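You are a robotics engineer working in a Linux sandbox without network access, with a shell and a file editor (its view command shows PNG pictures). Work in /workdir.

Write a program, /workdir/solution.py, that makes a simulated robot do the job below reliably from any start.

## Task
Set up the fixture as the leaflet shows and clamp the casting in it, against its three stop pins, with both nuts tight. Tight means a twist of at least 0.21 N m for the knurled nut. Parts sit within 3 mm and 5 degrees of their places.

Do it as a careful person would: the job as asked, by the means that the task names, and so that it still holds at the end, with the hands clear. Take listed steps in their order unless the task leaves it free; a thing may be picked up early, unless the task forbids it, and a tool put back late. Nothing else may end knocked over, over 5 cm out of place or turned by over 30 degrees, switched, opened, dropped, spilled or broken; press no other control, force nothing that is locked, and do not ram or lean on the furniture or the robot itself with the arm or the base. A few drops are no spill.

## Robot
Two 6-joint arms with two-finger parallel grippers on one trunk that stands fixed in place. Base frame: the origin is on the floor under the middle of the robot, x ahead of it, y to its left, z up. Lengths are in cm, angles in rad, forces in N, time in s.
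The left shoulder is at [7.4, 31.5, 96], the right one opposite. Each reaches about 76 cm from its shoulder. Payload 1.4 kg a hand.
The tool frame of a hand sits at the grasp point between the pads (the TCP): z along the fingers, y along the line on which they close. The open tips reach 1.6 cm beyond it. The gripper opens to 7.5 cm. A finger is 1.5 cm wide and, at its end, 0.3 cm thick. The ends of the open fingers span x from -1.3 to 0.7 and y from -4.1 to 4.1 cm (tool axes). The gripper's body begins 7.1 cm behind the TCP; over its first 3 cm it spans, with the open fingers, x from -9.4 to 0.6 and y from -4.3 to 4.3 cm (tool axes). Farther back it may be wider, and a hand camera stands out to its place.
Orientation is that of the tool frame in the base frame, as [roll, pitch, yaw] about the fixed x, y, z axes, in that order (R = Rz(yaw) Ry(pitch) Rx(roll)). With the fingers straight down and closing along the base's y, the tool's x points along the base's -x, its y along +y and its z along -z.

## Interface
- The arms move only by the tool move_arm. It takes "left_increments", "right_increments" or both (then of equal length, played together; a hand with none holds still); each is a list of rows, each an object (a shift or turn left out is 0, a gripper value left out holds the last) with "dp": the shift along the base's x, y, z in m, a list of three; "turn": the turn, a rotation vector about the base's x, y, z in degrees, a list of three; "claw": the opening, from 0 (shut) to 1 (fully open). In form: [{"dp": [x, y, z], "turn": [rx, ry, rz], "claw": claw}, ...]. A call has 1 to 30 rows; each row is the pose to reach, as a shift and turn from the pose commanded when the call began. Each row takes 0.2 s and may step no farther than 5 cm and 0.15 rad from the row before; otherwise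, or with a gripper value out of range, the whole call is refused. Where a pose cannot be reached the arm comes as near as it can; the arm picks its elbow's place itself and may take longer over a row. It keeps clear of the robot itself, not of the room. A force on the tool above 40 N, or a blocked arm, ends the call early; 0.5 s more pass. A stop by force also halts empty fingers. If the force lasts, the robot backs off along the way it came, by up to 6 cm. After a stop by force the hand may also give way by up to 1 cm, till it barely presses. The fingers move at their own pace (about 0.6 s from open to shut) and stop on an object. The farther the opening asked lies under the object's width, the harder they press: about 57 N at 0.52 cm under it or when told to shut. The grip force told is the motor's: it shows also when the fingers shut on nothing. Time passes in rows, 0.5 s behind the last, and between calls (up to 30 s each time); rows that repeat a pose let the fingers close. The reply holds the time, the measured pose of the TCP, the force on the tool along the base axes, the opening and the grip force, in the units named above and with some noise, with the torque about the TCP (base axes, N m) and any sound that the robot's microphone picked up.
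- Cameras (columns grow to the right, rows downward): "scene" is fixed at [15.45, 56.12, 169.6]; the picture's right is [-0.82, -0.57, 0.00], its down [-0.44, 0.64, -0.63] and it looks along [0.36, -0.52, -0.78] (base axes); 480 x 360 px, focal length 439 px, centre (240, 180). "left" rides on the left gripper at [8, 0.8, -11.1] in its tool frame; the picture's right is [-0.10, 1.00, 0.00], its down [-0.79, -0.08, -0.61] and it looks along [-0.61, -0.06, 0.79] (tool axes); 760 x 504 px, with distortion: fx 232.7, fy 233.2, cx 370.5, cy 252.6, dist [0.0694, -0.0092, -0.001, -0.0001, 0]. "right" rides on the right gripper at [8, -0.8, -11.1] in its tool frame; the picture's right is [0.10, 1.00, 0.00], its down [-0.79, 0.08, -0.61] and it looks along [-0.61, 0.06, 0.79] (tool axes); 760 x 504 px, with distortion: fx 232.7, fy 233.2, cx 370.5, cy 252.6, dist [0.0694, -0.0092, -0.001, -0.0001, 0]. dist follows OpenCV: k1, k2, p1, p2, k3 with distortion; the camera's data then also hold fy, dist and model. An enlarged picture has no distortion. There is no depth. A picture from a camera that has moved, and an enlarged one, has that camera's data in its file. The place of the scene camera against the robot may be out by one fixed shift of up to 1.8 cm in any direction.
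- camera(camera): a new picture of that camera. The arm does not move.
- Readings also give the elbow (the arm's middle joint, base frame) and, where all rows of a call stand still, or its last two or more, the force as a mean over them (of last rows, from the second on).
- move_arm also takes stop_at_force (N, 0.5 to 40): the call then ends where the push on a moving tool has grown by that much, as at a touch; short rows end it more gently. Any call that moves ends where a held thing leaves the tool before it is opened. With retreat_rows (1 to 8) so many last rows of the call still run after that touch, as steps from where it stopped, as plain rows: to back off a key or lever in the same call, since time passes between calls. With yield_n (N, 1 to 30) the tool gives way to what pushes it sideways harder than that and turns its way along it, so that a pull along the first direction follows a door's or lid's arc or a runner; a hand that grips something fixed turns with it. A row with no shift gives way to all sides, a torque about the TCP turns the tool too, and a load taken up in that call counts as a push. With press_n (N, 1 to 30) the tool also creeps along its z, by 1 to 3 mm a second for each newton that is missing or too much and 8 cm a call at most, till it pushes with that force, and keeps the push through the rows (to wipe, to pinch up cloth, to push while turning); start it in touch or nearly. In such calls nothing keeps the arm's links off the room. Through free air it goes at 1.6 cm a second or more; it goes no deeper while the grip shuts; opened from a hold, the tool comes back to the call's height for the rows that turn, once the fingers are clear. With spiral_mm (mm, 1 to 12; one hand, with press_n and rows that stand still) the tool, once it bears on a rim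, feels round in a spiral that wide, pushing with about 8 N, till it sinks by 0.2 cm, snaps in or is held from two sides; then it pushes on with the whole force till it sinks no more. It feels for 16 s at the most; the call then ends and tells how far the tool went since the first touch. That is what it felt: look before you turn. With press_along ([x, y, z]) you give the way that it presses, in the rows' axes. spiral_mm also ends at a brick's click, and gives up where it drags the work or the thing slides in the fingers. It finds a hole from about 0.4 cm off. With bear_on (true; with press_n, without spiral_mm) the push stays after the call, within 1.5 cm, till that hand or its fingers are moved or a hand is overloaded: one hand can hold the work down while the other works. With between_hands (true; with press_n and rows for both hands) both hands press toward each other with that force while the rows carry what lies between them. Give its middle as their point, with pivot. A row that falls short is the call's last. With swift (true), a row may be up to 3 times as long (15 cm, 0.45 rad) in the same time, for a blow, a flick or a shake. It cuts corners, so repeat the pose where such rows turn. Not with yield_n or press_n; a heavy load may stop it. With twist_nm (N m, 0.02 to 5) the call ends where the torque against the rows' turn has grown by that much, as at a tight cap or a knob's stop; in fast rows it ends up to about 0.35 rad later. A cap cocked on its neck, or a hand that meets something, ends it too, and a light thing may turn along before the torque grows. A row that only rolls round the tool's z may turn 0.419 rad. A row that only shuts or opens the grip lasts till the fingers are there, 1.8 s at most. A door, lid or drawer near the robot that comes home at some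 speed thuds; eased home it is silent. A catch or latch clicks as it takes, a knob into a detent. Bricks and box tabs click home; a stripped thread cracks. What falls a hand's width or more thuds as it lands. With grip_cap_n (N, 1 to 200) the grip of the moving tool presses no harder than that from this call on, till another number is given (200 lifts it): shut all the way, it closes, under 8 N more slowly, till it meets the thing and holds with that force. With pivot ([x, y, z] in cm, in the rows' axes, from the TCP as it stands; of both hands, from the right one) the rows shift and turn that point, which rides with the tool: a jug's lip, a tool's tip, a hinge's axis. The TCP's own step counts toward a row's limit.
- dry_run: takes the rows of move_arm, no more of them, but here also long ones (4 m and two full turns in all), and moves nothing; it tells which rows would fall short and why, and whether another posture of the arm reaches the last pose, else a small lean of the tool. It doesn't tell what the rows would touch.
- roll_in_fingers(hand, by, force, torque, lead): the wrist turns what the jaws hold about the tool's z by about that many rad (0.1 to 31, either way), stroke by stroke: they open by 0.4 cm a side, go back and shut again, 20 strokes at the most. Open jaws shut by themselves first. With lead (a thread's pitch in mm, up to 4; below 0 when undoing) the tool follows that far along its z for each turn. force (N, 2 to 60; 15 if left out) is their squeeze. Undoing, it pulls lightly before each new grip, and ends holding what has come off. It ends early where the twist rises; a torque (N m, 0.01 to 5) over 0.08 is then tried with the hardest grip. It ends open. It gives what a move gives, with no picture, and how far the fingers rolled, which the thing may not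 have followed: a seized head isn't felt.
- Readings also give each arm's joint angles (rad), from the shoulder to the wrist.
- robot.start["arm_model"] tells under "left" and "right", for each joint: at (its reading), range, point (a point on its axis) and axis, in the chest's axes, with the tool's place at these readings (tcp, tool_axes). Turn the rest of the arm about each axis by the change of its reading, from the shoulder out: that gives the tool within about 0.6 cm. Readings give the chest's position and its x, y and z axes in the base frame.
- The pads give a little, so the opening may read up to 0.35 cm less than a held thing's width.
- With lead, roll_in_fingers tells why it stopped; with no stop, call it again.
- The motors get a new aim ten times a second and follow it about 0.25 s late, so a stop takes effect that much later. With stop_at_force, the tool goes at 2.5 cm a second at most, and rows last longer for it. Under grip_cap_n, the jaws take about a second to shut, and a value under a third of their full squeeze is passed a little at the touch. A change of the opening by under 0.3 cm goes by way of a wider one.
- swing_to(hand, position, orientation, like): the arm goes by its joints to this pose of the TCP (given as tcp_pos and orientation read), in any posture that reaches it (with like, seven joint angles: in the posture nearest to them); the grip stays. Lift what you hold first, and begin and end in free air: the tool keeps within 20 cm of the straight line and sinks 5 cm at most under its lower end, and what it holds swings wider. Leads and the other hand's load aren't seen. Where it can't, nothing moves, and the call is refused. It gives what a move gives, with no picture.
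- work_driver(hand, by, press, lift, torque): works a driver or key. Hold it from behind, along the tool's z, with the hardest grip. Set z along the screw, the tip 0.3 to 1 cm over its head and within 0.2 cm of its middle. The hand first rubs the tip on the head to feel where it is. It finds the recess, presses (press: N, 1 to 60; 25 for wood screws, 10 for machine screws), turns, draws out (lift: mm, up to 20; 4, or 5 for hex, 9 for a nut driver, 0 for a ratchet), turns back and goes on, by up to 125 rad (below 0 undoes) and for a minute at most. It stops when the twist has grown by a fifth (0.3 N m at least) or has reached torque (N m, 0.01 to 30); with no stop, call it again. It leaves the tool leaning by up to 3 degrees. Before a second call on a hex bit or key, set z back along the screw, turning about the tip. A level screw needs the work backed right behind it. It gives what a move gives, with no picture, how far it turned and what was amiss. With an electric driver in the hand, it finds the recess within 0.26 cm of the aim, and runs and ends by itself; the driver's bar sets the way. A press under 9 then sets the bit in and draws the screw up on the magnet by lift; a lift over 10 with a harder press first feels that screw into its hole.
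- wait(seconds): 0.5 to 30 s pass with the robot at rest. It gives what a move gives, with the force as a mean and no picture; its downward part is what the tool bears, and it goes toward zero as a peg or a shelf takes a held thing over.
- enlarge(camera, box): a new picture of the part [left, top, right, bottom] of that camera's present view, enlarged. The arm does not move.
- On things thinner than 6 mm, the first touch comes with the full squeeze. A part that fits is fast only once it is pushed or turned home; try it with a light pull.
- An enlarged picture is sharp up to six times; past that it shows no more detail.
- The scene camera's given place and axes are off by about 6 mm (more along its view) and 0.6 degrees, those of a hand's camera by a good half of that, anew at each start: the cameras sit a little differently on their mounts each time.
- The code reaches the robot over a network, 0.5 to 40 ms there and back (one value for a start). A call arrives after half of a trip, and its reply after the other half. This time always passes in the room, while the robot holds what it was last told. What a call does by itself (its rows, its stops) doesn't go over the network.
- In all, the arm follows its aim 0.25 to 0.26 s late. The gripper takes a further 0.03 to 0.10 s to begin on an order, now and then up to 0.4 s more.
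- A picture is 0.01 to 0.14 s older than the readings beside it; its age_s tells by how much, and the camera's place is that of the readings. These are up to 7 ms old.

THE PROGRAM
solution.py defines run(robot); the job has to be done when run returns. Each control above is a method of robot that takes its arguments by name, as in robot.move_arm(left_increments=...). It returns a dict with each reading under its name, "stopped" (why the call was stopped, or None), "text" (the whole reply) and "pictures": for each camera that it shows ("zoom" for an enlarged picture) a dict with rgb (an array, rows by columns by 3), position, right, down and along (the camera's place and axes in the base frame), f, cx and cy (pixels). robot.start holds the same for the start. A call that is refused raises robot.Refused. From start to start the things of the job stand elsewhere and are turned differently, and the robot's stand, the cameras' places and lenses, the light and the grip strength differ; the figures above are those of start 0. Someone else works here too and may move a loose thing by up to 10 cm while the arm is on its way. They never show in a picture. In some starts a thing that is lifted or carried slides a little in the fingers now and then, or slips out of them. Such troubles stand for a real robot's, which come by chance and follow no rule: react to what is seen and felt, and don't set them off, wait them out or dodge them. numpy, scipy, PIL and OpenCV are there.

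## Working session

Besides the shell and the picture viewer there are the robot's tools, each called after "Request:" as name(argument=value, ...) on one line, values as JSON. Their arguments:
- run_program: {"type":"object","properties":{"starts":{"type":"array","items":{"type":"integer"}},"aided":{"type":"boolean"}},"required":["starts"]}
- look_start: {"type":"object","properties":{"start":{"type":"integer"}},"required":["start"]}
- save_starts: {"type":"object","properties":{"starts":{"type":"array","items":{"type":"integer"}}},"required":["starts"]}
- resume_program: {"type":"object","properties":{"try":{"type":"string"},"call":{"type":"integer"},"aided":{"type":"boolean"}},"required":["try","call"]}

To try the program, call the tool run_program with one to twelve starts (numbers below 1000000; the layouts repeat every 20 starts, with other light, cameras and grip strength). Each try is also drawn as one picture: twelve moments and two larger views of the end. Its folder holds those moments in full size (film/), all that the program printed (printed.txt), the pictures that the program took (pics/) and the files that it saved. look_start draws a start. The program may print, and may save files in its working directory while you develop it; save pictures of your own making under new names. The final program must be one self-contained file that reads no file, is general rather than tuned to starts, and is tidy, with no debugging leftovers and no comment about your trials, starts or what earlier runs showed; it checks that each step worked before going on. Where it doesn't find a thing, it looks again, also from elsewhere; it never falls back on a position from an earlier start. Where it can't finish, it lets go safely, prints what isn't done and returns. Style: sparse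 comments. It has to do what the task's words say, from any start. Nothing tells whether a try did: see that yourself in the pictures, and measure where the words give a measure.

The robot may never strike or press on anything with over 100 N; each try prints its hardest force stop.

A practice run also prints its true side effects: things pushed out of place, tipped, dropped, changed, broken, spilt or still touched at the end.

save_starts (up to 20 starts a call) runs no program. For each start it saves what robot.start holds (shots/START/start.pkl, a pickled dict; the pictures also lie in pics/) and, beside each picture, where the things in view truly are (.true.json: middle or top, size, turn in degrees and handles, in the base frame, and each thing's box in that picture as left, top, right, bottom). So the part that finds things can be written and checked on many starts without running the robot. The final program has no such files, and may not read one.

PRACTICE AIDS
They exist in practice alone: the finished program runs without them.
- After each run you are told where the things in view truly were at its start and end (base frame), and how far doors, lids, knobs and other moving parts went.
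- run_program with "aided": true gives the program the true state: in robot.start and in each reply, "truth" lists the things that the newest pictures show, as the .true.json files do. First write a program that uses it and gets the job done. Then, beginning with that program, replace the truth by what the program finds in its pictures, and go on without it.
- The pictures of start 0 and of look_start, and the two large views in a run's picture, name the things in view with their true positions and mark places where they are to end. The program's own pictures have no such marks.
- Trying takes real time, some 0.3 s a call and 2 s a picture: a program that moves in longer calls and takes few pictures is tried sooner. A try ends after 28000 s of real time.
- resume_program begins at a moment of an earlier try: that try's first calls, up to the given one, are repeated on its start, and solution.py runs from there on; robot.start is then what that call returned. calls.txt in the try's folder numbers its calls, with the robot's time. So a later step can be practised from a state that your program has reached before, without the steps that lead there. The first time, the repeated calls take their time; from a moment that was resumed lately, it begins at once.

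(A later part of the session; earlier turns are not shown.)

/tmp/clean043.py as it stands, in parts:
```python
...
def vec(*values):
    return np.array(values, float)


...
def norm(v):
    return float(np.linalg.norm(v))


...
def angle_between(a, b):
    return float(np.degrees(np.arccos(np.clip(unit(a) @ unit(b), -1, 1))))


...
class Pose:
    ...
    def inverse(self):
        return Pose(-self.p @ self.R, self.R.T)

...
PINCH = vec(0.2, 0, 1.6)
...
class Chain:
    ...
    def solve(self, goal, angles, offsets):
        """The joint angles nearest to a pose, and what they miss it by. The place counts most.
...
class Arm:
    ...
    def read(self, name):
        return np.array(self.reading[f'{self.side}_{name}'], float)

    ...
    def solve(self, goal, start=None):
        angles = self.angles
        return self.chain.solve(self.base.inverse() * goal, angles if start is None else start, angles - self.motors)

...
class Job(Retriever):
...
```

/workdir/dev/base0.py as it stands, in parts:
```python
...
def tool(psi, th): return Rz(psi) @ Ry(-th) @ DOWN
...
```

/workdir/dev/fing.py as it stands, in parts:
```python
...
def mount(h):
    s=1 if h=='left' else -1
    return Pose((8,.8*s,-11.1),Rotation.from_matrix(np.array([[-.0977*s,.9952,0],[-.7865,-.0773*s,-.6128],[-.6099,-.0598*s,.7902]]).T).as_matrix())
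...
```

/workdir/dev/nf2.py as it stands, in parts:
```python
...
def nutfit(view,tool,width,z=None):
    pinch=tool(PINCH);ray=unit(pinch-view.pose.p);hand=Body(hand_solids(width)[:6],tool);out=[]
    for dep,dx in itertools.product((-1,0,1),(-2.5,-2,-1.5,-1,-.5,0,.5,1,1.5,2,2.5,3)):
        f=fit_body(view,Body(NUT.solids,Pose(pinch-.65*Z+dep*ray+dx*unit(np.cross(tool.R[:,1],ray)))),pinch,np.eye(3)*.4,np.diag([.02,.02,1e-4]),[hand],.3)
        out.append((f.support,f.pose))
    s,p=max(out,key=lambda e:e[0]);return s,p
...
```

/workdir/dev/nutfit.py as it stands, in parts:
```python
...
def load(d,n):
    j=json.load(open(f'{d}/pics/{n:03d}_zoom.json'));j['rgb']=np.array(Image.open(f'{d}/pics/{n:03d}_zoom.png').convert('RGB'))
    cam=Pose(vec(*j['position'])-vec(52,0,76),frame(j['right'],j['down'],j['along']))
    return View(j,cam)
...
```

View /tmp/m.png

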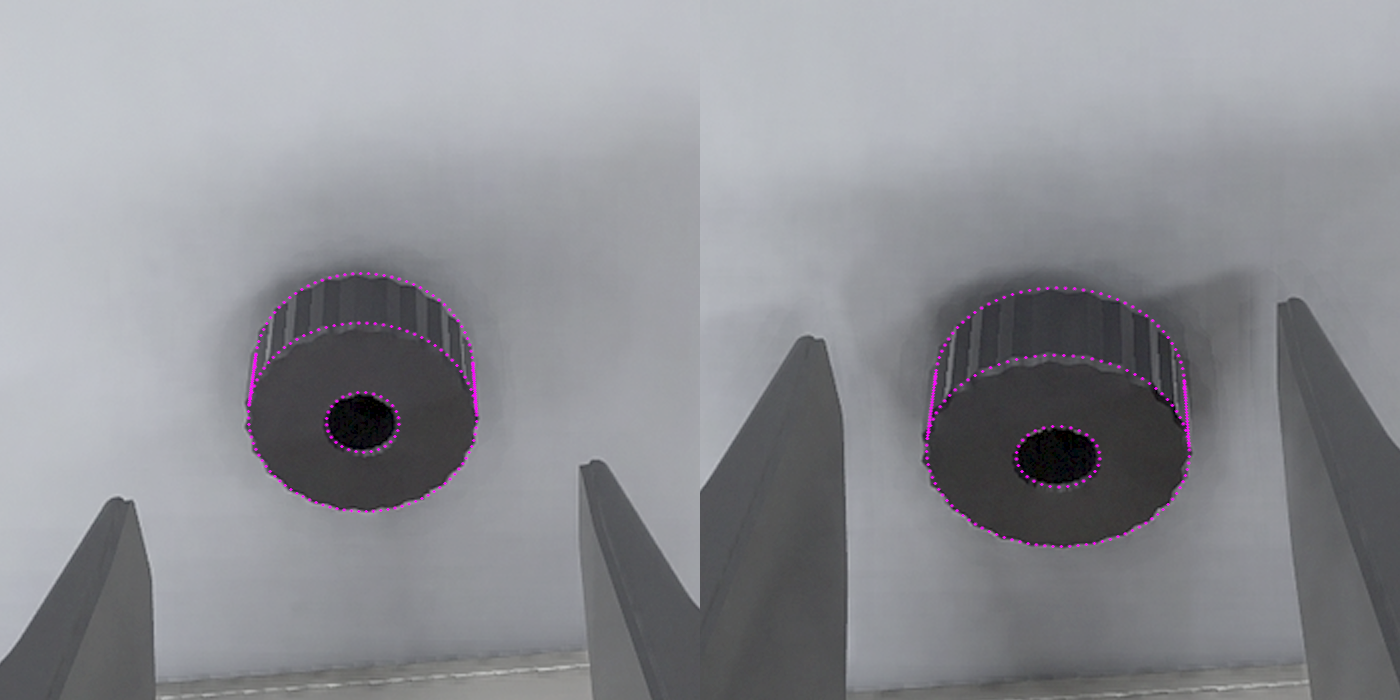

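```bash
cd /workdir; cat > dev/nf4.py <<'EOF'
import sys,os;args=sys.argv[1:];sys.argv=sys.argv[:1]
exec(open('/workdir/dev/nutfit.py').read())
import pickle
np.set_printoptions(precision=3)
d='runs/'+args[0]
r=types.SimpleNamespace(start=pickle.load(open('/workdir/shots/%d/start.pkl'%(int(d.split('start')[1])%20),'rb')),Refused=Exception)
c=Job(r);arm=c.left;ch=arm.chain;ch.low[2]=0.05;ch.high+=.2;ch.stops=ch.stops+vec(-.2,.2)[:,None]
for n in map(int,args[1:]):
    v=load(d,n);tool=Pose(vec(52,0,76))*v.pose*arm.mount.inverse()
    q,m=ch.solve(tool,vec(-.5,.8,1.2,1.2,1.57,0),np.zeros(6));print(n,q,'%.3f'%m,'pinch',tool(PINCH)-vec(52,0,76),'tilt %.1f'%angle_between(tool.R[:,2],-Z))
EOF
python3 dev/nf4.py 043_start110 643 645 655 660 735 741 746 748 754 756 759 762 765 770 772 774 776; sed -n 668,712p runs/043_start110/calls.txt | tr '\n' ';'
```

```text
643 [ 0.196  0.313  2.349 -0.098  1.569 -0.006] 0.000 pinch [-9.818 22.823  2.169] tilt 33.1
645 [ 0.172  0.418  2.403 -0.256  1.566 -0.014] 0.000 pinch [-10.262  23.762  -1.189] tilt 33.1
655 [ 0.467  0.943  1.004  0.588  1.562 -0.008] 0.000 pinch [ 6.792  3.287  8.385] tilt 34.7
660 [ 0.449  0.954  1.039  0.542  1.536 -0.007] 0.000 pinch [ 7.031  3.791  7.024] tilt 34.8
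735 [ 0.392  0.885  1.296  0.244  1.276 -0.301] 0.000 pinch [ 7.202  3.717  5.674] tilt 43.8
741 [-1.494  0.040  0.538  1.666  0.105  2.189] 6.783 pinch [-28.978  45.857  69.102] tilt 80.1
746 [ 0.004  0.644  1.713  0.667  1.561 -0.018] 0.000 pinch [-8.156 29.772  2.046] tilt 6.8
748 [ 0.004  0.713  1.748  0.573  1.560 -0.013] 0.000 pinch [-8.455 29.729 -1.251] tilt 6.2
754 [ 0.595  0.847  1.108  1.057  1.548 -0.004] 0.000 pinch [-8.526  4.160  7.890] tilt 7.6
756 [ 0.585  0.855  1.162  1.006  1.554 -0.014] 0.000 pinch [-8.556  4.947  6.175] tilt 6.8
759 [ 0.586  0.819  1.241  0.929  1.560 -0.008] 0.000 pinch [-8.514  4.955  5.797] tilt 8.8
762 [ 0.586  0.780  1.311  0.863  1.561 -0.005] 0.000 pinch [-8.531  4.981  5.752] tilt 10.7
765 [ 0.585  0.761  1.354  0.819  1.557 -0.010] 0.000 pinch [-8.517  4.969  5.559] tilt 12.0
770 [ 0.587  0.828  1.231  0.940  1.563 -0.007] 0.000 pinch [-8.594  4.981  5.675] tilt 8.2
772 [ 0.594  0.890  1.119  0.987  1.489 -0.346] 0.000 pinch [-7.251  3.967  5.614] tilt 9.5
774 [ 0.582  0.892  1.113  0.979  1.571  0.074] 0.000 pinch [-7.092  4.047  5.672] tilt 9.0
776 [ 0.574  0.896  1.109  0.999  1.640  0.411] 0.000 pinch [-7.096  4.184  5.569] tilt 8.8
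668 1212.2 s move_arm;669 1212.2 s enlarge;670 1216.0 s move_arm;671 1217.7 s move_arm;672 1222.4 s move_arm;673 1224.4 s move_arm;674 1225.4 s move_arm;675 1226.5 s move_arm;676 1228.1 s move_arm;677 1230.7 s move_arm;678 1230.7 s enlarge;679 1233.3 s move_arm;680 1234.9 s move_arm;681 1236.7 s move_arm;682 1237.5 s swing_to;683 1243.5 s move_arm;684 1243.5 s enlarge;685 1243.6 s enlarge;686 1243.7 s enlarge;687 1249.9 s move_arm;688 1250.0 s enlarge;689 1251.8 s move_arm;690 1251.8 s enlarge;691 1253.0 s move_arm;692 1253.9 s move_arm;693 1255.1 s move_arm;694 1256.7 s move_arm;695 1260.9 s move_arm;696 1260.9 s enlarge;697 1263.8 s move_arm;698 1263.8 s enlarge;699 1265.7 s move_arm;700 1266.7 s move_arm;701 1266.7 s enlarge;702 1268.6 s move_arm;703 1269.5 s move_arm;704 1269.6 s enlarge;705 1271.5 s move_arm;706 1272.4 s move_arm;707 1272.5 s enlarge;708 1274.6 s move_arm;709 1275.6 s move_arm;710 1277.4 s move_arm;711 1278.3 s move_arm;712 1278.4 s enlarge;
```

```bash
cd /workdir; for d in runs/03[0-5]_start*; do echo "== $d"; awk '/STEP near knurled/{f=1} f&&/travel l/{print; if(++n==3) exit}' $d/dbg.txt | cut -c1-170; done; python3 - <<'EOF'
import pickle
start,log=pickle.load(open('runs/035_start100/log.pkl','rb'))
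k=0
for i,(n,a,r) in enumerate(log):
    if r.get('stopped') and 'twist' in str(a): 
        print(i+1,r['text'][:700],'\n');k+=1
        if k>1: break
for i,(n,a,r) in enumerate(log):
    if n=='swing_to': last=r
print(last['text'][:600])
EOF
```

```text
== runs/030_start2
581   travel l [ 0.09 -0.07 -0.38 -0.23  1.16 -0.03] elb 2.0 fr [-0.00 -0.11 -0.33  0.27  0.10  0.06] [ 0.34  0.95  0.64  0.44  0.44  0.36]
585   travel l [ 0.16  0.03 -0.04  0.15 -0.44 -0.27] elb 1.69 fr [ 0.00 -0.10 -0.32  0.17  0.10 -0.02] [ 0.35  0.95  0.65  0.50  0.44  0.33]
593   travel l [ 0.01  0.04 -0.04 -0.15 -0.01  0.11] elb 0.96 fr [-0.02 -0.27 -0.27  0.12 -0.01 -0.02] [ 0.33  0.93  0.67  0.53  0.40  0.28]
== runs/030_start3
== runs/031_start1
== runs/031_start3
704   travel l [ 0.05 -0.17 -0.32  0.15  0.75 -0.41] elb 2.02 fr [ 0.13  0.15 -0.26 -0.01  0.14  0.29] [ 0.21  0.95  0.75  0.46  0.47  0.35]
708   travel l [ 0.01  0.03  0.28 -0.37 -0.09 -0.54] elb 1.46 fr [ 0.07 -0.03 -0.25  0.05  0.03  0.20] [ 0.17  0.85  0.76  0.42  0.42  0.32]
710   travel l [-0.02  0.17  0.10  0.13  0.19  0.05] elb 1.39 fr [ 0.07 -0.02 -0.30  0.14  0.03  0.20] [ 0.17  0.85  0.73  0.35  0.42  0.32]
== runs/032_start4
== runs/032_start6
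== runs/033_start7
== runs/033_start8
== runs/034_start10
== runs/034_start11
== runs/035_start100
617   travel l [-0.01 -0.20 -0.34 -0.16  0.61 -0.67] elb 2.02 fr [-0.28  0.16 -0.39  0.40 -0.08 -0.13] [ 0.30  0.87  0.65  0.38  0.52  0.40]
621   travel l [ 0.29  0.08  0.29  0.55 -0.49 -0.31] elb 1.65 fr [-0.28  0.08 -0.48  0.44 -0.08 -0.21] [ 0.30  0.83  0.59  0.34  0.52  0.37]
631   travel l [ 0.05 -0.00 -0.09  0.05  0.01 -0.24] elb 0.93 fr [-0.21  0.01 -0.55  0.33 -0.08 -0.13] [ 0.34  0.85  0.54  0.39  0.35  0.32]
== runs/035_start105
618   travel l [ 0.29 -0.08 -0.09  0.06  0.23  0.15] elb 2.03 fr [ 0.22  0.04 -0.18 -0.10  0.39  0.26] [ 0.15  1.01  0.86  0.72  0.35  0.33]
622   travel l [ 0.07  0.04  0.27 -0.46  0.08 -0.26] elb 1.52 fr [ 0.13 -0.05 -0.24  0.03  0.28  0.17] [ 0.14  0.96  0.83  0.63  0.31  0.29]
629   travel l [-0.01  0.06  0.07  0.13  0.38 -0.02] elb 0.9 fr [ 0.10 -0.01 -0.32  0.14  0.27  0.12] [ 0.14  0.80  0.78  0.56  0.30  0.33]
== runs/035_start109
622   travel l [-0.11 -0.09 -0.58 -0.02  1.15 -0.25] elb 2.02 fr [ 0.00  0.07 -0.50  0.28 -0.02 -0.16] [ 0.35  1.17  0.77  0.60  0.54  0.41]
626   travel l [ 0.07 -0.02  0.22  0.26 -0.44 -0.51] elb 1.77 fr [ 0.00 -0.13 -0.46  0.24 -0.02 -0.25] [ 0.35  1.06  0.79  0.63  0.54  0.38]
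636   travel l [ 0.20  0.49  0.15  0.42 -0.49  0.33] elb 0.94 fr [-0.10 -0.53 -0.32  0.06 -0.05 -0.24] [ 0.30  0.90  0.87  0.68  0.52  0.30]
== runs/035_start113
597   travel l [ 0.06 -0.14 -0.33  0.15  0.59 -0.20] elb 2.04 fr [-0.05  0.09 -0.31  0.33 -0.17 -0.08] [ 0.28  0.72  0.58  0.36  0.55  0.43]
601   travel l [ 0.09 -0.08 -0.05 -0.04 -0.33 -0.43] elb 1.78 fr [-0.05  0.08 -0.28  0.20 -0.19 -0.15] [ 0.28  0.71  0.60  0.46  0.54  0.40]
609   travel l [-0.01  0.14 -0.13  0.26  0.30 -0.01] elb 0.9 fr [-0.10  0.13 -0.28  0.17 -0.16 -0.22] [ 0.26  0.61  0.60  0.48  0.44  0.37]
576 t: 1097.6
left_tcp_pos: [58.49, 3.86, 82.63]
left_orientation: [-3.105, 0.747, 2.501]
left_wrist_force: [2.4, -0.6, -0.7]
left_torque: [0.07, -0.05, -0.14]
left_gripper_width: 2.85
left_finger_force: 56.6
left_joint angles: [0.422, 0.888, 0.0, 1.302, 0.223, 1.388, -0.162]
left_elbow: [26.37, 20.83, 112.75]
right_tcp_pos: [27.44, -26.49, 101.53]
right_orientation: [3.096, 0.452, -3.03]
right_wrist_force: [-0.1, -0.9, 1.1]
right_torque: [0.0, 0.04, 0.01]
right_gripper_width: 7.44
right_finger_force: 0.0
right_joint angles: [0.129, -0.45, 0.0, 2.049, 1.089, 1.532, 0.016]
right_elbow: [-3.18, -31.05, 120.0]
left joints allow a turn about the tool's z of: [1.92, -2.269]
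chest position: [-0.01, 0. 

579 t: 1103.8
left_tcp_pos: [58.24, 3.46, 82.79]
left_orientation: [-3.128, 0.763, 3.068]
left_wrist_force: [-2.9, 2.1, -0.5]
left_torque: [0.15, 0.02, -0.04]
left_gripper_width: 2.85
left_finger_force: 54.3
left_joint angles: [0.529, 0.894, 0.0, 1.288, 0.246, 1.866, 0.339]
left_elbow: [25.44, 18.65, 112.29]
right_tcp_pos: [27.44, -26.49, 101.53]
right_orientation: [3.096, 0.452, -3.03]
right_wrist_force: [0.7, -0.6, -0.4]
right_torque: [-0.01, 0.01, 0.0]
right_gripper_width: 7.44
right_finger_force: 0.0
right_joint angles: [0.129, -0.45, 0.0, 2.049, 1.089, 1.532, 0.016]
right_elbow: [-3.18, -31.05, 120.0]
left joints allow a turn about the tool's z of: [2.443, -1.745]
chest position: [-0.01, 0. 

t: 1485.3
left_tcp_pos: [44.88, 3.82, 93.35]
left_orientation: [3.136, 0.168, 2.213]
left_wrist_force: [-0.4, 0.5, 0.9]
left_torque: [-0.03, -0.04, -0.01]
left_gripper_width: 4.63
left_finger_force: 0.1
left_joint angles: [0.606, 0.883, 0.0, 0.726, 1.37, 1.524, -0.319]
left_elbow: [24.61, 17.44, 112.77]
right_tcp_pos: [27.42, -26.49, 101.52]
right_orientation: [3.096, 0.452, -3.03]
right_wrist_force: [0.6, 0.1, -0.8]
right_torque: [-0.03, 0.0, 0.01]
right_gripper_width: 7.44
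right_finger_force: 0.1
right_joint angles: [0.129, -0.452, 0.0, 2.051, 1.089, 1.534, 0.017]
right_elbow: [-3.18, -31.05
```

```bash
cd /workdir; python3 - <<'EOF'
import json,glob,numpy as np
np.set_printoptions(precision=3,suppress=True)
for run in ('043_start110','043_start108'):
    print(run)
    fs=sorted(glob.glob(f'runs/{run}/pics/*_zoom.json'),key=lambda f:int(f.split('/')[-1].split('_')[0]))
    for f in fs:
        j=json.load(open(f));p=np.array(j['position']);n=int(f.split('/')[-1].split('_')[0])
        if n<830 and np.linalg.norm(p-[16,28,108])<6: print(n,p,np.array(j['along']))
EOF
```

```text
043_start110
29 [ 15.47  29.61 108.42] [ 0.857 -0.197 -0.476]
65 [ 15.34  29.59 108.55] [ 0.864 -0.178 -0.471]
137 [ 15.53  29.74 108.76] [ 0.87  -0.18  -0.459]
181 [ 15.7   29.6  108.62] [ 0.87  -0.188 -0.456]
218 [ 15.44  29.64 108.64] [ 0.869 -0.193 -0.457]
246 [ 15.47  29.73 108.67] [ 0.864 -0.189 -0.466]
285 [ 15.6   29.66 108.8 ] [ 0.863 -0.19  -0.468]
317 [ 15.57  29.76 108.56] [ 0.865 -0.193 -0.464]
348 [ 15.33  29.51 108.48] [ 0.862 -0.188 -0.471]
382 [ 15.2   29.56 108.4 ] [ 0.859 -0.186 -0.477]
436 [ 15.58  29.48 108.88] [ 0.865 -0.187 -0.466]
453 [ 15.54  29.49 108.83] [ 0.864 -0.185 -0.468]
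456 [ 15.54  29.49 108.83] [ 0.864 -0.185 -0.468]
530 [ 15.84  29.25 108.5 ] [ 0.877 -0.186 -0.444]
601 [ 15.75  29.41 108.57] [ 0.875 -0.184 -0.447]
640 [ 15.71  29.59 108.66] [ 0.865 -0.188 -0.465]
742 [ 15.14  29.59 107.5 ] [ 0.861 -0.186 -0.474]
786 [ 15.04  29.9  107.98] [ 0.853 -0.183 -0.489]
789 [ 15.03  29.9  107.97] [ 0.852 -0.183 -0.49 ]
043_start108
29 [ 15.91  29.71 108.13] [ 0.89  -0.189 -0.414]
68 [ 16.22  29.55 107.95] [ 0.902 -0.176 -0.394]
111 [ 16.5   29.49 108.36] [ 0.905 -0.178 -0.387]
142 [ 16.52  29.62 108.03] [ 0.899 -0.193 -0.393]
180 [ 16.42  29.65 107.99] [ 0.901 -0.187 -0.392]
212 [ 16.41  29.75 108.08] [ 0.897 -0.187 -0.4  ]
252 [ 16.73  29.57 108.39] [ 0.9   -0.198 -0.389]
283 [ 16.63  29.68 108.07] [ 0.897 -0.19  -0.399]
314 [ 16.65  29.74 108.07] [ 0.898 -0.188 -0.398]
349 [ 16.48  29.75 108.  ] [ 0.896 -0.187 -0.402]
396 [ 16.59  29.71 108.15] [ 0.898 -0.183 -0.4  ]
442 [ 16.47  29.66 108.03] [ 0.896 -0.185 -0.402]
476 [ 16.56  29.85 108.07] [ 0.897 -0.186 -0.402]
504 [ 16.46  29.81 108.42] [ 0.887 -0.197 -0.418]
635 [ 16.41  29.65 108.26] [ 0.892 -0.192 -0.409]
```

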